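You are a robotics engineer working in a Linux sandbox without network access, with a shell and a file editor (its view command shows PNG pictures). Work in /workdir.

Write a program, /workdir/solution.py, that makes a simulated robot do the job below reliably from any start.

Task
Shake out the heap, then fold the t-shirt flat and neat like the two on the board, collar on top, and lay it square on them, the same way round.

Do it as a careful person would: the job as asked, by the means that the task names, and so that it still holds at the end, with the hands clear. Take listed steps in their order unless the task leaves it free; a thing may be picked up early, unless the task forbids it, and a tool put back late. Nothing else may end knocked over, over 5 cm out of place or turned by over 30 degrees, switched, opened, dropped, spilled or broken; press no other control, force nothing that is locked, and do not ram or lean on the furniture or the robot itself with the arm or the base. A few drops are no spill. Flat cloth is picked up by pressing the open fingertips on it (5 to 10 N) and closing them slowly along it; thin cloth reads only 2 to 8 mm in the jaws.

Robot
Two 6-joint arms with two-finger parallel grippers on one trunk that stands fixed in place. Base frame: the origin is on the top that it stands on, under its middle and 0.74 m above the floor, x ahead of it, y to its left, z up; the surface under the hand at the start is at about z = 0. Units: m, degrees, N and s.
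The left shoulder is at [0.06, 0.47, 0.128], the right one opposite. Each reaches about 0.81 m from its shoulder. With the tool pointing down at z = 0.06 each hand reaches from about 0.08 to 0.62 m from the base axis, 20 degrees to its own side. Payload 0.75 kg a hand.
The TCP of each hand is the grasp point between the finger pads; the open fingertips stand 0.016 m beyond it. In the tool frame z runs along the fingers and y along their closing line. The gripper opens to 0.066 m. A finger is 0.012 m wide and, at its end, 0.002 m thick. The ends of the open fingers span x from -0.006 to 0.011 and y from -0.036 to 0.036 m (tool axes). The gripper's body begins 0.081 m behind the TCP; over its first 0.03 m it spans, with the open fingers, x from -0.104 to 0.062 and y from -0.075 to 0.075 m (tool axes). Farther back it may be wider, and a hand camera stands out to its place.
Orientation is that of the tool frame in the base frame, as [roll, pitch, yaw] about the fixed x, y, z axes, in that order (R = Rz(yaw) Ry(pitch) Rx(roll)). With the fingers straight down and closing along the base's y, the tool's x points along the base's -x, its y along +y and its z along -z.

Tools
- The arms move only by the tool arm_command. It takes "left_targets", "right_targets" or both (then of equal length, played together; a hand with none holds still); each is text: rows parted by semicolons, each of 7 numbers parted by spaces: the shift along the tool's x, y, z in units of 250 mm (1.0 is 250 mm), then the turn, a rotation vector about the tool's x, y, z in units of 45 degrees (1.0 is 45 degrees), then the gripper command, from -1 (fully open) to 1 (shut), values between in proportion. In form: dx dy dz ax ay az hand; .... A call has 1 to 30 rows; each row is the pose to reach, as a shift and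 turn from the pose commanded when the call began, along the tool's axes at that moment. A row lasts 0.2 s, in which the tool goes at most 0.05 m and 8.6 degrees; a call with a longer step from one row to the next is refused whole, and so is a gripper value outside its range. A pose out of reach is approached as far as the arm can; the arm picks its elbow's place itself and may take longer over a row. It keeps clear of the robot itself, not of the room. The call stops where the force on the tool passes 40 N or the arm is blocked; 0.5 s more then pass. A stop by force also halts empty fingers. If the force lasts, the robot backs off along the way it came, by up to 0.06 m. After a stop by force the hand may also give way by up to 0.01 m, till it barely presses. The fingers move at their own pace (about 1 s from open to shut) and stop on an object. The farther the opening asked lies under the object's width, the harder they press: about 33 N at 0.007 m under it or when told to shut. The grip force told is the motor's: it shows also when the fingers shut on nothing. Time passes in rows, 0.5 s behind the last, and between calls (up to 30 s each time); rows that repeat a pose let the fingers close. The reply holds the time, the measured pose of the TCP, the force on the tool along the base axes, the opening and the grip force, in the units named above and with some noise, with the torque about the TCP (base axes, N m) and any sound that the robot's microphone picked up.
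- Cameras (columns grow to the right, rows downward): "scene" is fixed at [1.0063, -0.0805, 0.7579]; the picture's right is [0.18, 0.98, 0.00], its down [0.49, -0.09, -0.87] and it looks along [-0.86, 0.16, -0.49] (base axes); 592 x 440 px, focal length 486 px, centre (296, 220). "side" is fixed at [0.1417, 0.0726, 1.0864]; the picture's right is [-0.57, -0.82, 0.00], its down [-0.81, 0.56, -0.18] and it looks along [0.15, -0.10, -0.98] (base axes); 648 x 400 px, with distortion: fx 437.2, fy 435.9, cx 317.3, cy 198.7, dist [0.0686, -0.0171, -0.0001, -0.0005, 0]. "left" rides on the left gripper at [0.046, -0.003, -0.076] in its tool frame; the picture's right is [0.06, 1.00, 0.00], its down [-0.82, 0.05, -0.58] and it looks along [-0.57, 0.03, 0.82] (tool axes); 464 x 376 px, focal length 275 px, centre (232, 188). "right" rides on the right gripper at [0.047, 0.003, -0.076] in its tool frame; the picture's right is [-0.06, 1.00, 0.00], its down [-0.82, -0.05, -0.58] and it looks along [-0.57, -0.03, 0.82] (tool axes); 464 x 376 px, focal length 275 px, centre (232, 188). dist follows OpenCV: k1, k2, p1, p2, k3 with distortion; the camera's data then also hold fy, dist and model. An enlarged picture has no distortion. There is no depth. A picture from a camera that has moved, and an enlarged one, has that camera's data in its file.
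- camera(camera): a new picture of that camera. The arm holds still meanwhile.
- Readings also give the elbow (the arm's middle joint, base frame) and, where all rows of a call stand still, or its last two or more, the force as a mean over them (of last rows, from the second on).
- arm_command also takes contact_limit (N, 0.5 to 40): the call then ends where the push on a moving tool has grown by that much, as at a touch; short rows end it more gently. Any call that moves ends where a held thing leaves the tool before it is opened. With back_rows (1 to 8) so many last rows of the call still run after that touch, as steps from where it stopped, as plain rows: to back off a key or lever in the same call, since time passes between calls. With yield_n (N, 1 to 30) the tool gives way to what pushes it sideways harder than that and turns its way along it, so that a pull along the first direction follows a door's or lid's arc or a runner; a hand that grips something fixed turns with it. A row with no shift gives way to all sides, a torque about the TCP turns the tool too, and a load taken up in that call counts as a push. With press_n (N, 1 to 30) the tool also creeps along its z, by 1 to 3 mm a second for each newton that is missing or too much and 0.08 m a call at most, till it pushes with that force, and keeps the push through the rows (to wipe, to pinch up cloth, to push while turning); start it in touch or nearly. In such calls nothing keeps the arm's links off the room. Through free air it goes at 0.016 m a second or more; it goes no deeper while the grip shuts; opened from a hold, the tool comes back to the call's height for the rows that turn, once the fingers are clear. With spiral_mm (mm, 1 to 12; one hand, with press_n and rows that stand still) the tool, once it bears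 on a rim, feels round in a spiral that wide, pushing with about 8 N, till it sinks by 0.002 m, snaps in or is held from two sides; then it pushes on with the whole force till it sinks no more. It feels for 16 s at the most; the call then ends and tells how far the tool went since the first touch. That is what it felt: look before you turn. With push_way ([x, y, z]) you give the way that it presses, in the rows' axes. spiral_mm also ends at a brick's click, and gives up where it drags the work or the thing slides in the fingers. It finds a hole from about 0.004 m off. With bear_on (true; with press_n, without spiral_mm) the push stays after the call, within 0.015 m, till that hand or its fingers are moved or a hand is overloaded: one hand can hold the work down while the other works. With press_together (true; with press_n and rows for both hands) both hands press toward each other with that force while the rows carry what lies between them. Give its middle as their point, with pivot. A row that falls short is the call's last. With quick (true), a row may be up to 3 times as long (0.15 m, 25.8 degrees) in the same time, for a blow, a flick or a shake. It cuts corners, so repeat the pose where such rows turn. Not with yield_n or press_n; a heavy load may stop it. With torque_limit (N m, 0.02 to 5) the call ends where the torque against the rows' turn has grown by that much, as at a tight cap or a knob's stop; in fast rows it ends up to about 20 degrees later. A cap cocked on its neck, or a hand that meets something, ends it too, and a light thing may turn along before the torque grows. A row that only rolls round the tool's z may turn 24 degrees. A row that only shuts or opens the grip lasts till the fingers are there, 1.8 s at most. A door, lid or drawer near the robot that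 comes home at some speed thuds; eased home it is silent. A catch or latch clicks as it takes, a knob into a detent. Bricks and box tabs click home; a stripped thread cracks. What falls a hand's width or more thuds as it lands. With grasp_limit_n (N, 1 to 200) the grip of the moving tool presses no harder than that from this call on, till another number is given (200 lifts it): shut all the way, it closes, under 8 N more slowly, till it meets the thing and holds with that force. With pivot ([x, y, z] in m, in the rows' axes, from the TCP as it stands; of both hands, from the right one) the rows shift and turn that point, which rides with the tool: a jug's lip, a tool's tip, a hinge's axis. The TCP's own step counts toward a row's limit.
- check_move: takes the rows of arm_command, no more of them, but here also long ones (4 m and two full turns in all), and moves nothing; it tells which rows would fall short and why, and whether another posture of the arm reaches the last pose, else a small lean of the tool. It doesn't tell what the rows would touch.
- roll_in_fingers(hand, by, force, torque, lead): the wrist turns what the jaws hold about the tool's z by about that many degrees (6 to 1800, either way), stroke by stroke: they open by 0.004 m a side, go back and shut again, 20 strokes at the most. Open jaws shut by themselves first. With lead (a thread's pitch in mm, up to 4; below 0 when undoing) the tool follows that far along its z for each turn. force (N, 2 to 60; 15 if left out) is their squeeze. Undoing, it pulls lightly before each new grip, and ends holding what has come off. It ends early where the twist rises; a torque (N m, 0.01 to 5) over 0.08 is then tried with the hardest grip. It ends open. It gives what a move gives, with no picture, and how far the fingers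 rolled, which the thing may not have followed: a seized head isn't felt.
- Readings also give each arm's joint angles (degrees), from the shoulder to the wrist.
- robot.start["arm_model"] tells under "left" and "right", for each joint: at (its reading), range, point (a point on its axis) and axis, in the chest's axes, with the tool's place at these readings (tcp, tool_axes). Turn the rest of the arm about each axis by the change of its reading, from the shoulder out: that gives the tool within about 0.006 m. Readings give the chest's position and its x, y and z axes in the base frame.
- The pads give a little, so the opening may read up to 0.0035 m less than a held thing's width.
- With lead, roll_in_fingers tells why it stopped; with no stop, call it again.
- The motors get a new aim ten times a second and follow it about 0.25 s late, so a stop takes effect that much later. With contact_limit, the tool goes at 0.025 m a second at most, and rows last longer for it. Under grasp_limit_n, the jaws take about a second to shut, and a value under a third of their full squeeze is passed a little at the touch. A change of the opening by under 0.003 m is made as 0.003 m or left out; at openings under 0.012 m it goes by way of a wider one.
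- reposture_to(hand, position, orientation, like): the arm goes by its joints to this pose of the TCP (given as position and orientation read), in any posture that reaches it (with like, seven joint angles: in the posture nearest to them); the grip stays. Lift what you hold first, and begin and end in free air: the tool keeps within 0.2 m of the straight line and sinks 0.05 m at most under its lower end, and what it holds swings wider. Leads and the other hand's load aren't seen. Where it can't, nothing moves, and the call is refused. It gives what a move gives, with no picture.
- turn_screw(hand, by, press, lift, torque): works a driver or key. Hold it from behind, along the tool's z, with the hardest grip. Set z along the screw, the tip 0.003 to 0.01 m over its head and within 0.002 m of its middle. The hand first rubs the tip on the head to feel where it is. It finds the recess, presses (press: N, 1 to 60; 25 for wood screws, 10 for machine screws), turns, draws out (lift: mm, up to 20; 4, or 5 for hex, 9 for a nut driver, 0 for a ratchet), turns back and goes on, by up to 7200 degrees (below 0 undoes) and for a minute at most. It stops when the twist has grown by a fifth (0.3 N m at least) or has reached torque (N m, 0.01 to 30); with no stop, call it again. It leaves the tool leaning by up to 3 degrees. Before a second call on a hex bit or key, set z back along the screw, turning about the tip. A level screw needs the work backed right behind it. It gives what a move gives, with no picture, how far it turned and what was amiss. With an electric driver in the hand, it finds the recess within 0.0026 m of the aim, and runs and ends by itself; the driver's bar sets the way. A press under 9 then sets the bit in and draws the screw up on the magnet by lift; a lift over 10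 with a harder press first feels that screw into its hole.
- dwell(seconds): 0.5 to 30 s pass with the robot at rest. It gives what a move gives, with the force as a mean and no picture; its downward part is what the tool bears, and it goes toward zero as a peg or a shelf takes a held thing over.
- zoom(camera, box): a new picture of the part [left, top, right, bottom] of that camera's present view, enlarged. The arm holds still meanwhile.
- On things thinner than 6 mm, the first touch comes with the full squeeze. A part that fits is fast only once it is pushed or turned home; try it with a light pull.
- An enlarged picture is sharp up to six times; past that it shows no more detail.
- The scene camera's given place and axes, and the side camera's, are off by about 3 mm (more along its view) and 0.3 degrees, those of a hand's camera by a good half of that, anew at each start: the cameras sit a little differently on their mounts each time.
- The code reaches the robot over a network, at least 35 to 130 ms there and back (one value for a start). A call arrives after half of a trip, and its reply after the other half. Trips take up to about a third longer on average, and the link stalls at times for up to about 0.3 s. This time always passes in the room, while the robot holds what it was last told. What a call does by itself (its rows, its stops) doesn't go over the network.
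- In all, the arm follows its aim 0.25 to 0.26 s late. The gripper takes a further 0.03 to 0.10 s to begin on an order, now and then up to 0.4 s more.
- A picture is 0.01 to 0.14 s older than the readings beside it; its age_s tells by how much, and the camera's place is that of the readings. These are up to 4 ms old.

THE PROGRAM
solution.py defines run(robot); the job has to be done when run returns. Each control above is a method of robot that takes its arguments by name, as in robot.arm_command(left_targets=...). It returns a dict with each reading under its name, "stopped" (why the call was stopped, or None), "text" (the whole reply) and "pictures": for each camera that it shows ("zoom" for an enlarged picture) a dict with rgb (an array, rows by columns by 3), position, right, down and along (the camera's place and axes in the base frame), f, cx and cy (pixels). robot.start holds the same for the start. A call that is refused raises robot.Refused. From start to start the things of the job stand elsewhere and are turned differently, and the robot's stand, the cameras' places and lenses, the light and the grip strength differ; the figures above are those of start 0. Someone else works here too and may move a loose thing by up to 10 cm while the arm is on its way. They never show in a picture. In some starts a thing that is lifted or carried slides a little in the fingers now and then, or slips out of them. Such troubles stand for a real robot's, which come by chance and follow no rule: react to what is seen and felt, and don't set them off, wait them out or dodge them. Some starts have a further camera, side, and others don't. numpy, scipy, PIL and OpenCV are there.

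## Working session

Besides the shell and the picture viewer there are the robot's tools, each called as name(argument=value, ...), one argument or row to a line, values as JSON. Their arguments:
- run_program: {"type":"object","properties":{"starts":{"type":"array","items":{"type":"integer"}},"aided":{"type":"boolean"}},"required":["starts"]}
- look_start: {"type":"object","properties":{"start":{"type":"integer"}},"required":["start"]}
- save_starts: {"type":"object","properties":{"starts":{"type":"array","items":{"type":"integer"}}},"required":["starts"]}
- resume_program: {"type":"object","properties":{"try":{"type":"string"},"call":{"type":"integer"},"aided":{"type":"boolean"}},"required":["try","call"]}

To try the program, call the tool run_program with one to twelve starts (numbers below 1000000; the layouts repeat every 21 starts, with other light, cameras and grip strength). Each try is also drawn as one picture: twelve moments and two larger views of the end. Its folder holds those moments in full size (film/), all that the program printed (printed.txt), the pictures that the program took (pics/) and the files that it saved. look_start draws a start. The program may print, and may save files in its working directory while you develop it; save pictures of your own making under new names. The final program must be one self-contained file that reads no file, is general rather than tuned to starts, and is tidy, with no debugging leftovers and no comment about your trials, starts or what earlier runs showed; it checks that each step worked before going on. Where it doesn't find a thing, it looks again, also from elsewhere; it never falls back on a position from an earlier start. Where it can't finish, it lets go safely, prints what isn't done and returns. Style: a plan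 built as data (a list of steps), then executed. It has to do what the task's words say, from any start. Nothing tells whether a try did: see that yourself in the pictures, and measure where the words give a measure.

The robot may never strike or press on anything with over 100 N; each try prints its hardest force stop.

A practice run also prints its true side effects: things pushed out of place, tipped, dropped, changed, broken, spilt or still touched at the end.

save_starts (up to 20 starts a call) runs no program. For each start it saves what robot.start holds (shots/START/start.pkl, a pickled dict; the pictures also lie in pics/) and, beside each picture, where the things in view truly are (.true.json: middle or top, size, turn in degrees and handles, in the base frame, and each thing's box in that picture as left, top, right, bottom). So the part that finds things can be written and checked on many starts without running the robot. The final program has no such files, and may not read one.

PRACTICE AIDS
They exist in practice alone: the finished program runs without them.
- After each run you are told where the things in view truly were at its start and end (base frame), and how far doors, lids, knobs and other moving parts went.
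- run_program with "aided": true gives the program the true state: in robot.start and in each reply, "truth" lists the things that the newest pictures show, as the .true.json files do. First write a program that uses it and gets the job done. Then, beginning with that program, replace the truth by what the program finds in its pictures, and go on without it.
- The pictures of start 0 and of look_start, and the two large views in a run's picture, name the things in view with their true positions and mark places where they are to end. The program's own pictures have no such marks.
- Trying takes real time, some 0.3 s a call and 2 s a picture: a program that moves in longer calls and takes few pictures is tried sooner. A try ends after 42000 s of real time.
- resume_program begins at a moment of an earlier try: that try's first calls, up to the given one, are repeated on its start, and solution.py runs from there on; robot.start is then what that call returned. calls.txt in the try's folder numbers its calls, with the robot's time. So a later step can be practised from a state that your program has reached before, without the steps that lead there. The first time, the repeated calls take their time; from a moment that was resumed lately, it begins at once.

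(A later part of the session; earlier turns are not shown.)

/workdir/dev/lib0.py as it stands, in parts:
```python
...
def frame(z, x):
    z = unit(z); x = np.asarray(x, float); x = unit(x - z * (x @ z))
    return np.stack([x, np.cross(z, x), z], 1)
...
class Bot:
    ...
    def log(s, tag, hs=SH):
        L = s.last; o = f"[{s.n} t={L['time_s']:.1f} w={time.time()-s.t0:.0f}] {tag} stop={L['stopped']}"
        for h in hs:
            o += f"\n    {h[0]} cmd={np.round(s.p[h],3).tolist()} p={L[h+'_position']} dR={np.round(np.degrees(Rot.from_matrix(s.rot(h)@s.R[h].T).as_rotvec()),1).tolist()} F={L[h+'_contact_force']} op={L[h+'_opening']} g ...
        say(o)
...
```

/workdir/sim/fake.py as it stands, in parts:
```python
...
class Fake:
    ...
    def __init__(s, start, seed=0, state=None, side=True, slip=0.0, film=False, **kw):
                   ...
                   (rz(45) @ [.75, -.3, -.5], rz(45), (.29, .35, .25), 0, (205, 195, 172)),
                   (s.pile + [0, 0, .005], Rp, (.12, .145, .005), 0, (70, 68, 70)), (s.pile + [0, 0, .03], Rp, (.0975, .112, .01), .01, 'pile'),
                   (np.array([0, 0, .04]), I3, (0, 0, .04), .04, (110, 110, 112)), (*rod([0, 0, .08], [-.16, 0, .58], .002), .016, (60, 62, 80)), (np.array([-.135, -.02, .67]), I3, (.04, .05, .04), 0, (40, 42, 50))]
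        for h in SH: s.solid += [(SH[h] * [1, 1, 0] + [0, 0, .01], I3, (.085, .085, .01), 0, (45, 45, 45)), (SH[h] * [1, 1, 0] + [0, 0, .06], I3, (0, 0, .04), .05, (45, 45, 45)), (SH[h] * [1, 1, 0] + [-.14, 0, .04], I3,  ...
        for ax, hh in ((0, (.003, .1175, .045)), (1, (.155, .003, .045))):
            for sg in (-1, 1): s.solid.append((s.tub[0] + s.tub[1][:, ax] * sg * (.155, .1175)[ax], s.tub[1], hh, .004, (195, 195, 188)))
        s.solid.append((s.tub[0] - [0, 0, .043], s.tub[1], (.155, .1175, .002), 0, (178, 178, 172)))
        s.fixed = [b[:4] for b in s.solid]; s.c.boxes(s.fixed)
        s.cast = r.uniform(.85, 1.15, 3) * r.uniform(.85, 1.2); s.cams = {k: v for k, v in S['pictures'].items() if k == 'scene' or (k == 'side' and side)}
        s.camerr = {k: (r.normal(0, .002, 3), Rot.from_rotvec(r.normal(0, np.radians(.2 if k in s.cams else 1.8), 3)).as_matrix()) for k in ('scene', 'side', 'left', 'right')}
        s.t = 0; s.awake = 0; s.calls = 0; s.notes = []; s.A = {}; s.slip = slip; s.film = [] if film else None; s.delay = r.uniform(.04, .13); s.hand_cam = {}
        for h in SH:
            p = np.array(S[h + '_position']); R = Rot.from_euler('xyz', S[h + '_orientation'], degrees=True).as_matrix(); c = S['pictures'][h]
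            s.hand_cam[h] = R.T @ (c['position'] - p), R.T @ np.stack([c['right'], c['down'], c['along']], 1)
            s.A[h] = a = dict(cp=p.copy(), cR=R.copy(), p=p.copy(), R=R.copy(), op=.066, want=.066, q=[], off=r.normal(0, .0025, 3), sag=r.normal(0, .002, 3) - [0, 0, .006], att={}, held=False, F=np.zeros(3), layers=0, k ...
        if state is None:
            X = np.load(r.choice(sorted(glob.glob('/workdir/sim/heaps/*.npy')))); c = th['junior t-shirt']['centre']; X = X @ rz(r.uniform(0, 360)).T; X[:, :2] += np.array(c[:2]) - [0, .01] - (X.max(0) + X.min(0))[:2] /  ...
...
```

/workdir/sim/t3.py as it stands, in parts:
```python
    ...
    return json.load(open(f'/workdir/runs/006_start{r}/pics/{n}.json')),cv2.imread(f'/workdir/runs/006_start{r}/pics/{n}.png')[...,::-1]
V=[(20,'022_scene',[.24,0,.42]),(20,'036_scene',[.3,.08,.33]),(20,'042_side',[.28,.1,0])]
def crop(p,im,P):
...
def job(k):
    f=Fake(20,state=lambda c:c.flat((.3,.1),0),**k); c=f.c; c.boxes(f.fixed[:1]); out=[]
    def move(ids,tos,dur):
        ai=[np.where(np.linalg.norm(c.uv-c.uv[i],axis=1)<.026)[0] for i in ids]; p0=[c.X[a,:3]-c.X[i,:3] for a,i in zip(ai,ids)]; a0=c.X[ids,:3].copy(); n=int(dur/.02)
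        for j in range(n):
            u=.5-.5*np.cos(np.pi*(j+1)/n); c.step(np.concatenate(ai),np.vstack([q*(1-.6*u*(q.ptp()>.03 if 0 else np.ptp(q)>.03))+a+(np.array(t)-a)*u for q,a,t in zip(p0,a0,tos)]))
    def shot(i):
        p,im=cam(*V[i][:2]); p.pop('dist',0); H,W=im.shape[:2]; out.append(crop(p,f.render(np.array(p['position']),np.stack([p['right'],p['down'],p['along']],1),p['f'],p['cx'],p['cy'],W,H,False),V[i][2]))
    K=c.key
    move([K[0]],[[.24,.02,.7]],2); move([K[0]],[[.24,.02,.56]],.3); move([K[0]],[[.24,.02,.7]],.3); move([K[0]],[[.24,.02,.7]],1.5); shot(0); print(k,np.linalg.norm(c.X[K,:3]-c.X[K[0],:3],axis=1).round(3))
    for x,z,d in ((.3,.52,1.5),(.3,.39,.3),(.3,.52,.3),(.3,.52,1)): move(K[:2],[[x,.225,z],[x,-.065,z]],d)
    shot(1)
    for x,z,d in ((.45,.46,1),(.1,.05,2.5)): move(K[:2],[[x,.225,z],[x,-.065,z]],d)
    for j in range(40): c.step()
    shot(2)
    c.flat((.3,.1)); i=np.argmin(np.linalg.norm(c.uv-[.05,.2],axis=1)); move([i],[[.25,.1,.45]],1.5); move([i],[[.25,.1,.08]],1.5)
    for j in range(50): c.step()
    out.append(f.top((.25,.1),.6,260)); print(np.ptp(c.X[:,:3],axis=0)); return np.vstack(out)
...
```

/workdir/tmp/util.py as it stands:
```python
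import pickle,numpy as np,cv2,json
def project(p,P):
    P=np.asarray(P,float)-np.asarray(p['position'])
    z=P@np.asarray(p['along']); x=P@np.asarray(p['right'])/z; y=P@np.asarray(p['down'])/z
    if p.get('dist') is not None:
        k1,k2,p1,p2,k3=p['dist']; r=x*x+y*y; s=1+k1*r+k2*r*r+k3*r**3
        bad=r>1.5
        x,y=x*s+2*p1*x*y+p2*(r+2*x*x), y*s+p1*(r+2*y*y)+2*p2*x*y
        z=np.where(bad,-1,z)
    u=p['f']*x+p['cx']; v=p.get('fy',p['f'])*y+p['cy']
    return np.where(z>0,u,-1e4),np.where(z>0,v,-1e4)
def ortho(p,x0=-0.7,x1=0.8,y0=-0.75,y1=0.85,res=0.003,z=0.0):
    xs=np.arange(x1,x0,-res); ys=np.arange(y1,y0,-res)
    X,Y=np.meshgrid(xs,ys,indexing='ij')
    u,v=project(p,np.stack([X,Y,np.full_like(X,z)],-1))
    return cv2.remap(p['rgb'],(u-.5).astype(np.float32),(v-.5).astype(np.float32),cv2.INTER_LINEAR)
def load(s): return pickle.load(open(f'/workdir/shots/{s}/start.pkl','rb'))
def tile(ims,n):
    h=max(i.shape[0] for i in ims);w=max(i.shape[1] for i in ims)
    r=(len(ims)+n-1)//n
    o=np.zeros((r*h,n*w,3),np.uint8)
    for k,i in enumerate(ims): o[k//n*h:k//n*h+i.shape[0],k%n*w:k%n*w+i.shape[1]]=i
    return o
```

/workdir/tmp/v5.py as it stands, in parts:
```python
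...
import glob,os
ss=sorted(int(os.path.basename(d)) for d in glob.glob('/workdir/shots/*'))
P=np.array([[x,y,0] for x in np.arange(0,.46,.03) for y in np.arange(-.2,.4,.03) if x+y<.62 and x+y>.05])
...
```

View /workdir/tmp/o.png

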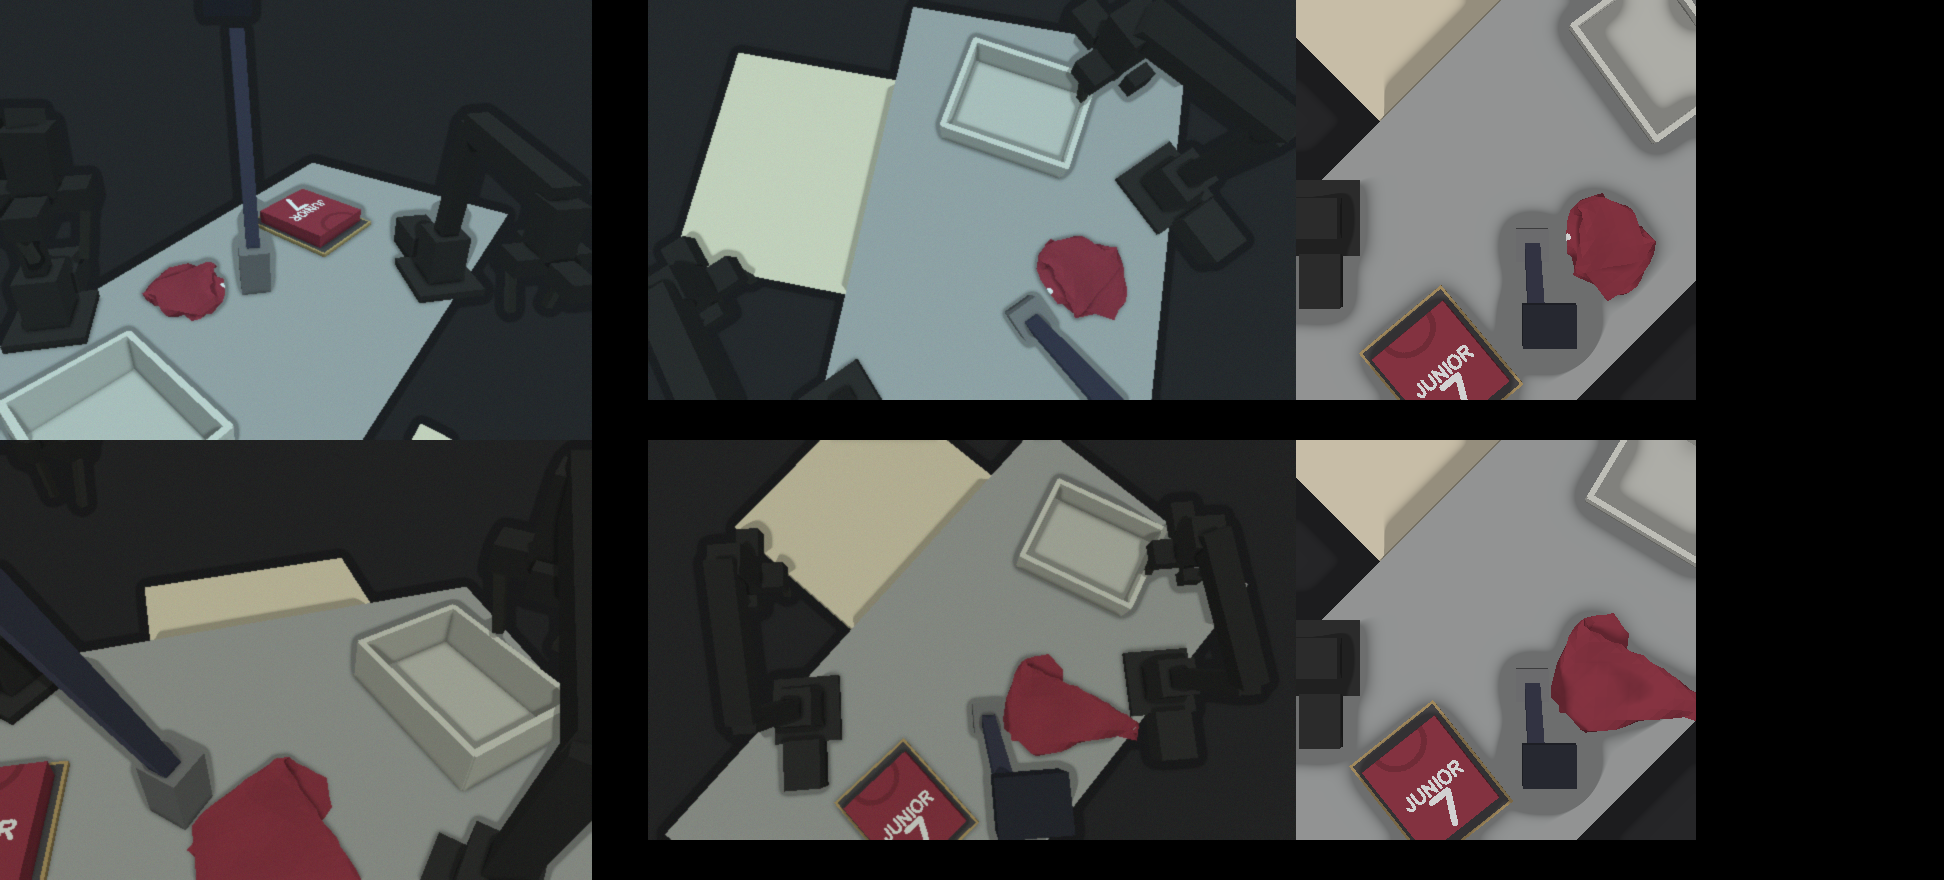

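```bash
cd /workdir/sim; sed -i "s/036_scene/035_scene/; s/c.flat((.3,.1),0),\*\*k); c=f.c; c.boxes(f.fixed\[:1\])/c.flat((.3,.1),0),**k); c=f.c; c.boxes([((0,0,-.1),I3,(2,2,.1),0)]); c.flat((.3,.1),0)/" t3.py; export OPENBLAS_NUM_THREADS=1; time python3 t3.py
```

```text
{'bend': 0.015, 'shear': 0.25, 'comp': 0.05, 'mu': 0.7, 'mug': 0.6} [0.    0.296 0.386 0.577 0.457]
[0.26486078 0.2760055  0.05525329]
{'bend': 0.05, 'shear': 0.25, 'comp': 1, 'mu': 0.7, 'mug': 0.6} [0.    0.299 0.362 0.565 0.45 ]
[0.3802168  0.32973254 0.09077173]
{'bend': 0.12, 'shear': 0.5, 'comp': 1, 'mu': 0.7, 'mug': 0.6} [0.    0.309 0.352 0.55  0.443]
[0.40660763 0.4152616  0.09037243]
real	0m30.657s
user	0m55.879s
sys	0m0.203s
```

View /workdir/tmp/o.png

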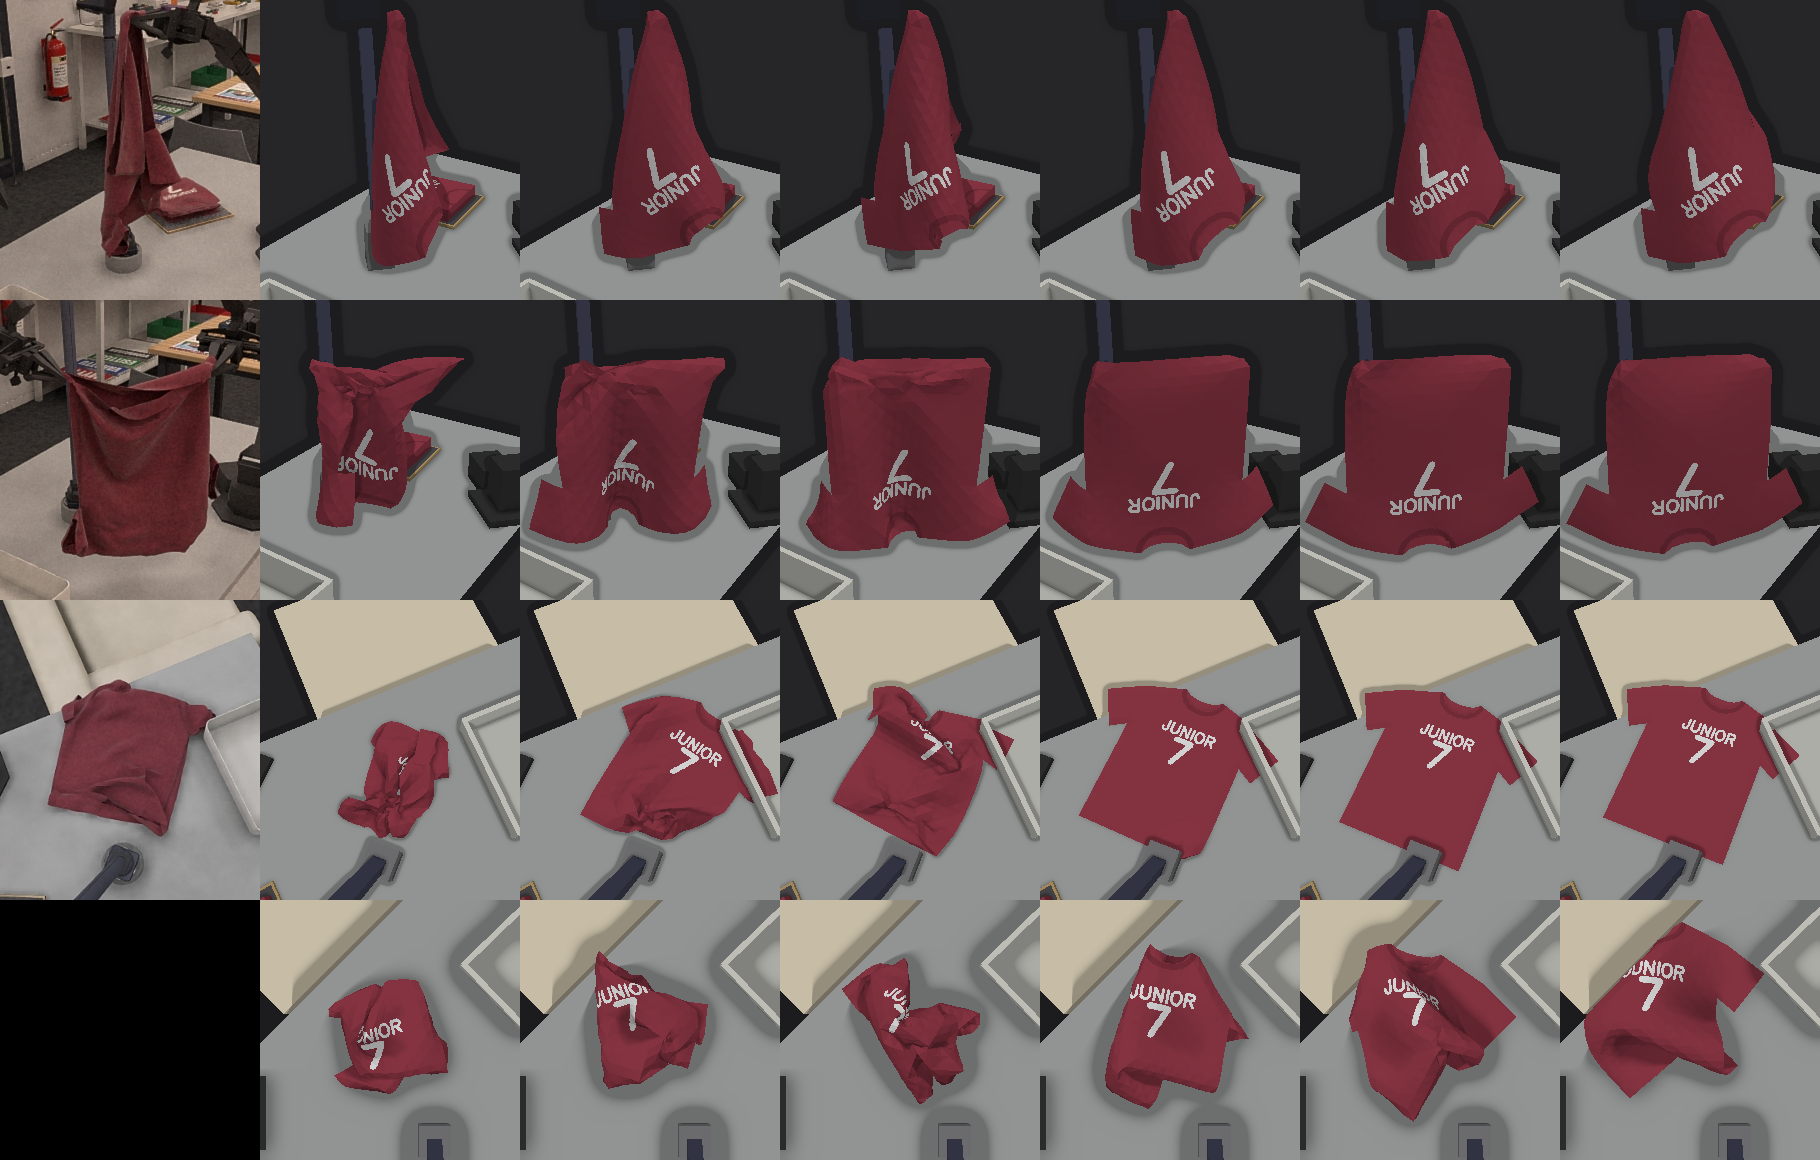

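```bash
mkdir -p /workdir/src; cd /workdir/src; cat > a_base.py <<'E'
"""Shake out a heaped T-shirt, fold it and lay it on the pile of folded ones.

Lengths are in metres and angles in degrees, in the robot's base frame. A place on the shirt
is given as (s, t): s across from its middle line, t along it from the hem to the collar.
"""
import itertools

import cv2
import numpy as np
from scipy import ndimage, optimize
from scipy.spatial.transform import Rotation

# The robot.
HANDS = ('left', 'right')
SHOULDER = {'left': np.array([0.06, 0.47, 0.128]), 'right': np.array([0.06, -0.47, 0.128])}
UPPER_ARM, FOREARM, HAND, FINGERTIP = 0.3058, 0.3, 0.2, 0.016
JAWS = 0.066
MAST = [((0, 0, 0), (0, 0, 0.05), 0.05), ((0, 0, 0.08), (-0.16, 0, 0.58), 0.025), ((-0.135, -0.04, 0.67), (-0.135, 0, 0.67), 0.075)]
HAND_BALLS = np.array([(0, -0.018, -0.01, 0.012), (0, 0.018, -0.01, 0.012), (0, -0.035, -0.056, 0.02), (0, 0.035, -0.056, 0.02),
                       (0, -0.05, -0.115, 0.028), (0, 0.05, -0.115, 0.028), (-0.077, 0, -0.115, 0.03), (0.04, 0, -0.11, 0.024),
                       (0, 0, -0.165, 0.04), (0, 0, -0.216, 0.035)])

# The map of the table: rows run along x, columns along y.
CELL, ORIGIN, CELLS = 0.0025, np.array([-0.58, -0.52]), 480
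GRID = ORIGIN + CELL * np.stack(np.mgrid[:CELLS, :CELLS], -1)


class Trouble(Exception):
    """A step did not work as planned."""


def unit(v):
    return np.asarray(v, float) / (np.linalg.norm(v, axis=-1, keepdims=True) + 1e-12)


def heading(angle):
    return np.stack([np.cos(np.radians(angle)), np.sin(np.radians(angle))], -1)


def bearing(v):
    v = np.asarray(v)
    return np.degrees(np.arctan2(v[..., 1], v[..., 0]))


def wrap(angle, period=360):
    return (angle + period / 2) % period - period / 2


def distance(a, b):
    return np.linalg.norm(np.asarray(a) - b, axis=-1)


def raised(xy, z):
    xy = np.asarray(xy, float)
    return np.concatenate([xy, np.zeros_like(xy[..., :1]) + np.asarray(z)[..., None]], -1)


def from_segment(points, a, b):
    a, along = np.asarray(a, float), np.subtract(b, a)
    share = np.clip((points - a) @ along / (along @ along + 1e-12), 0, 1)
    return distance(points, a + share[..., None] * along)


def lookup(field, xy):
    cell = np.clip(np.rint((np.asarray(xy)[..., :2] - ORIGIN) / CELL).astype(int), 0, CELLS - 1)
    return field[cell[..., 0], cell[..., 1]]


def painted(polygon):
    cells = np.rint((np.asarray(polygon)[:, ::-1] - ORIGIN[::-1]) / CELL * 16).astype(np.int32)
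    return cv2.fillPoly(np.zeros((CELLS, CELLS), np.uint8), [cells], 1, shift=4) > 0


def depth_in(mask):
    """Distance from the mask's border: positive inside, negative outside."""
    inside, outside = (cv2.distanceTransform(m.astype(np.uint8), cv2.DIST_L2, 5) for m in (mask, ~mask))
    return np.clip(np.where(mask, inside - 0.5, 0.5 - outside) * CELL, -9, 9)


def grown(mask, by):
    return depth_in(mask) > -by


def largest(mask, weight=None):
    labels, count = ndimage.label(mask)
    if not count:
        return mask
    return labels == 1 + np.argmax(ndimage.sum(mask if weight is None else weight, labels, range(1, count + 1)))


def hull(mask):
    return painted(cv2.convexHull(GRID[mask].astype(np.float32))[:, 0]) if mask.any() else mask


def area(mask):
    return mask.sum() * CELL ** 2


E
cat > ../tmp/v6.py <<'E'
exec(open('/workdir/src/a_base.py').read())
from util import load,tile,project
import glob,os,sys
def top(p,z=0):
    u,v=project(p,raised(GRID,z)); H,W=p['rgb'].shape[:2]
    return cv2.remap(p['rgb'].astype('f4'),(u-.5).astype('f4'),(v-.5).astype('f4'),cv2.INTER_LINEAR,borderMode=cv2.BORDER_REPLICATE),(u>1)&(u<W-1)&(v>1)&(v<H-1)
FRONT=distance(GRID,[.18,.1])<.15
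ims=[]
ss=sorted(int(os.path.basename(d)) for d in glob.glob('/workdir/shots/*'))
for s in ss[int(sys.argv[1]):int(sys.argv[2])]:
    S=load(s); o=[]
    for k in ('side','scene'):
        im,seen=top(S['pictures'][k]); 
        w=np.median(im[FRONT&seen],0); L=np.log((cv2.GaussianBlur(im,(0,0),1.2)+4)/(w+4)); g=L.mean(2); ch=np.linalg.norm(L-g[...,None],axis=2)
        gr=np.hypot(*np.gradient(g))
        ok=seen&(gr<.011)&(ch<.06)&(abs(g)<.4)
        ok=~grown(~(depth_in(ok)>-.003),.003)
        core=largest(depth_in(ok)>.012,FRONT); fr=grown(core,.018)
        a=(im*seen[...,None]).astype('u1'); a[fr]=a[fr]*.7+np.array([0,70,0]); o.append(cv2.resize(a[::-1,::-1],None,fx=.5,fy=.5,interpolation=cv2.INTER_AREA))
    a=np.hstack(o); cv2.putText(a,str(s),(3,14),0,.5,(0,255,255),1); ims.append(a)
cv2.imwrite('/workdir/tmp/o.png',tile(ims,4)[...,::-1])
E
cd ../tmp; python3 v6.py 0 20
```

```text
(no output)
```

View /workdir/tmp/o.png

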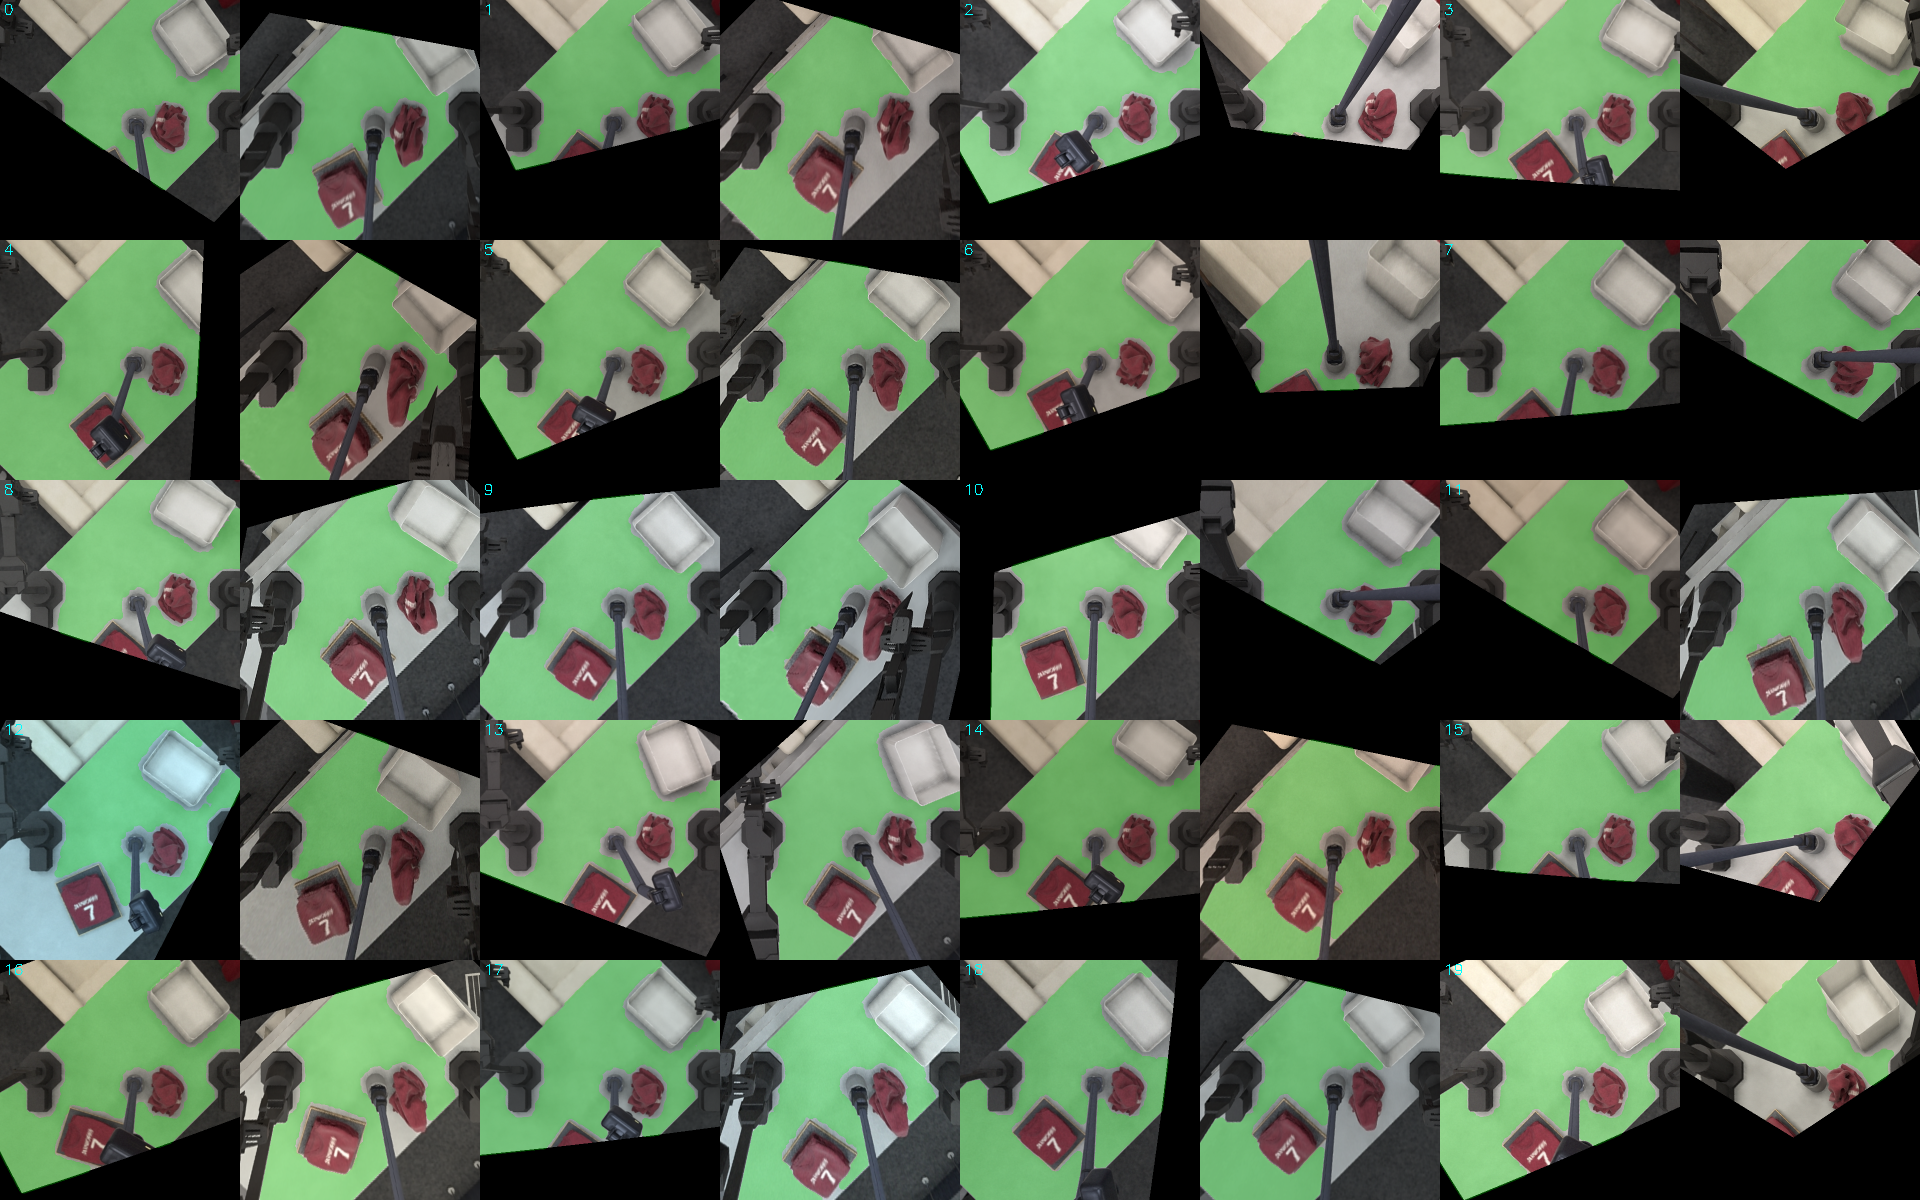

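```bash
cd /workdir; ls -la . src sim dev tmp runs | head -150
```

```text
.:
total 56
drwxr-xr-x 10 agent agent  4096 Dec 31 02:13 .
drwxr-xr-x 22 root  root   4096 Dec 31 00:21 ..
drwxr-xr-x  2 agent agent  4096 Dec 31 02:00 dev
drwxr-xr-x  2 agent agent  4096 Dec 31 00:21 pics
drwxr-xr-x 31 agent agent  4096 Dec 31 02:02 runs
drwxr-xr-x 62 agent agent  4096 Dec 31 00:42 shots
drwxr-xr-x  3 agent agent  4096 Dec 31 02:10 sim
-rw-r--r--  1 agent agent 11846 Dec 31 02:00 solution.py
drwxr-xr-x  2 agent agent  4096 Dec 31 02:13 src
drwxr-xr-x  3 agent agent  4096 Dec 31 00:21 start0
drwxr-xr-x  2 agent agent  4096 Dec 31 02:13 tmp

dev:
total 44
drwxr-xr-x  2 agent agent 4096 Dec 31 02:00 .
drwxr-xr-x 10 agent agent 4096 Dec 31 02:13 ..
-rw-r--r--  1 agent agent 1915 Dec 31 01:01 dry.py
-rw-r--r--  1 agent agent  688 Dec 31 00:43 e1.py
-rw-r--r--  1 agent agent 1235 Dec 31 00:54 e2.py
-rw-r--r--  1 agent agent 5306 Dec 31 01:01 e3.py
-rw-r--r--  1 agent agent 3099 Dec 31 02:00 e4.py
-rw-r--r--  1 agent agent 8698 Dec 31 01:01 lib0.py

runs:
total 124
drwxr-xr-x 31 agent agent 4096 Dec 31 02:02 .
drwxr-xr-x 10 agent agent 4096 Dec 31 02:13 ..
drwxr-xr-x  4 agent agent 4096 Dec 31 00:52 004_start9
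drwxr-xr-x  4 agent agent 4096 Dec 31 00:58 005_start0
drwxr-xr-x  4 agent agent 4096 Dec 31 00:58 005_start1
drwxr-xr-x  4 agent agent 4096 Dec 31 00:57 005_start10
drwxr-xr-x  4 agent agent 4096 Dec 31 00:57 005_start12
drwxr-xr-x  4 agent agent 4096 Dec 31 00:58 005_start18
drwxr-xr-x  4 agent agent 4096 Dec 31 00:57 005_start2
drwxr-xr-x  4 agent agent 4096 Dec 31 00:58 005_start20
drwxr-xr-x  4 agent agent 4096 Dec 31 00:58 005_start24
drwxr-xr-x  4 agent agent 4096 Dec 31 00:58 005_start3
drwxr-xr-x  4 agent agent 4096 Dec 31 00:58 005_start4
drwxr-xr-x  4 agent agent 4096 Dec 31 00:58 005_start6
drwxr-xr-x  4 agent agent 4096 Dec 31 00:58 005_start9
drwxr-xr-x  4 agent agent 4096 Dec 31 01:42 006_start0
drwxr-xr-x  4 agent agent 4096 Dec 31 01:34 006_start1
drwxr-xr-x  4 agent agent 4096 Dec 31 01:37 006_start12
drwxr-xr-x  4 agent agent 4096 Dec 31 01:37 006_start14
drwxr-xr-x  4 agent agent 4096 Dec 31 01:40 006_start16
drwxr-xr-x  4 agent agent 4096 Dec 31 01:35 006_start17
drwxr-xr-x  4 agent agent 4096 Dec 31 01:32 006_start18
drwxr-xr-x  4 agent agent 4096 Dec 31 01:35 006_start20
drwxr-xr-x  4 agent agent 4096 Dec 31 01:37 006_start22
drwxr-xr-x  4 agent agent 4096 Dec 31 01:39 006_start4
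drwxr-xr-x  4 agent agent 4096 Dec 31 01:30 006_start8
drwxr-xr-x  4 agent agent 4096 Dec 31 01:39 006_start9
drwxr-xr-x  4 agent agent 4096 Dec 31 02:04 007_start0
drwxr-xr-x  4 agent agent 4096 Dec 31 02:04 007_start1
drwxr-xr-x  4 agent agent 4096 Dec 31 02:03 007_start2
drwxr-xr-x  4 agent agent 4096 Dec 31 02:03 007_start3

sim:
total 80
drwxr-xr-x  3 agent agent  4096 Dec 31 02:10 .
drwxr-xr-x 10 agent agent  4096 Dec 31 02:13 ..
-rw-r--r--  1 agent agent 15359 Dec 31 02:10 cloth.py
-rw-r--r--  1 agent agent 23189 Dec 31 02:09 fake.py
drwxr-xr-x  2 agent agent  4096 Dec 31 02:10 heaps
-rw-r--r--  1 agent agent 11013 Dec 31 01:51 jit.py
-rw-r--r--  1 agent agent  1135 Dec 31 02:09 mkheap.py
-rw-r--r--  1 agent agent  1918 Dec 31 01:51 t1.py
-rw-r--r--  1 agent agent   378 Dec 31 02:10 t2.py
-rw-r--r--  1 agent agent  2303 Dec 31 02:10 t3.py

src:
total 12
drwxr-xr-x  2 agent agent 4096 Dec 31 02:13 .
drwxr-xr-x 10 agent agent 4096 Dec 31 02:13 ..
-rw-r--r--  1 agent agent 3240 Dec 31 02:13 a_base.py

tmp:
total 20712
drwxr-xr-x  2 agent agent    4096 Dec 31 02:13 .
drwxr-xr-x 10 agent agent    4096 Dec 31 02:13 ..
-rw-r--r--  1 agent agent     231 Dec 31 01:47 lg.sh
-rw-r--r--  1 agent agent   15751 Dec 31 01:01 log.txt
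-rw-r--r--  1 agent agent 2724736 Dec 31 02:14 o.png
-rw-r--r--  1 agent agent 2446720 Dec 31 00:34 scene_0.png
-rw-r--r--  1 agent agent 2557711 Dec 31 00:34 scene_12.png
-rw-r--r--  1 agent agent 2464593 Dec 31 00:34 scene_18.png
-rw-r--r--  1 agent agent 2528736 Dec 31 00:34 scene_6.png
-rw-r--r--  1 agent agent     799 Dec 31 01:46 show.py
-rw-r--r--  1 agent agent 2001232 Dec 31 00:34 side_0.png
-rw-r--r--  1 agent agent 2087222 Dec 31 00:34 side_12.png
-rw-r--r--  1 agent agent 2235241 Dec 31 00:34 side_18.png
-rw-r--r--  1 agent agent 2084419 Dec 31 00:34 side_6.png
-rw-r--r--  1 agent agent    1149 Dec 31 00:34 util.py
-rw-r--r--  1 agent agent     335 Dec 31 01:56 v1.py
-rw-r--r--  1 agent agent     707 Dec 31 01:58 v2.py
-rw-r--r--  1 agent agent    1002 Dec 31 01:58 v3.py
-rw-r--r--  1 agent agent    1124 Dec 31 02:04 v4.py
-rw-r--r--  1 agent agent     791 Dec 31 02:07 v5.py
-rw-r--r--  1 agent agent    1228 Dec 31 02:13 v6.py
```

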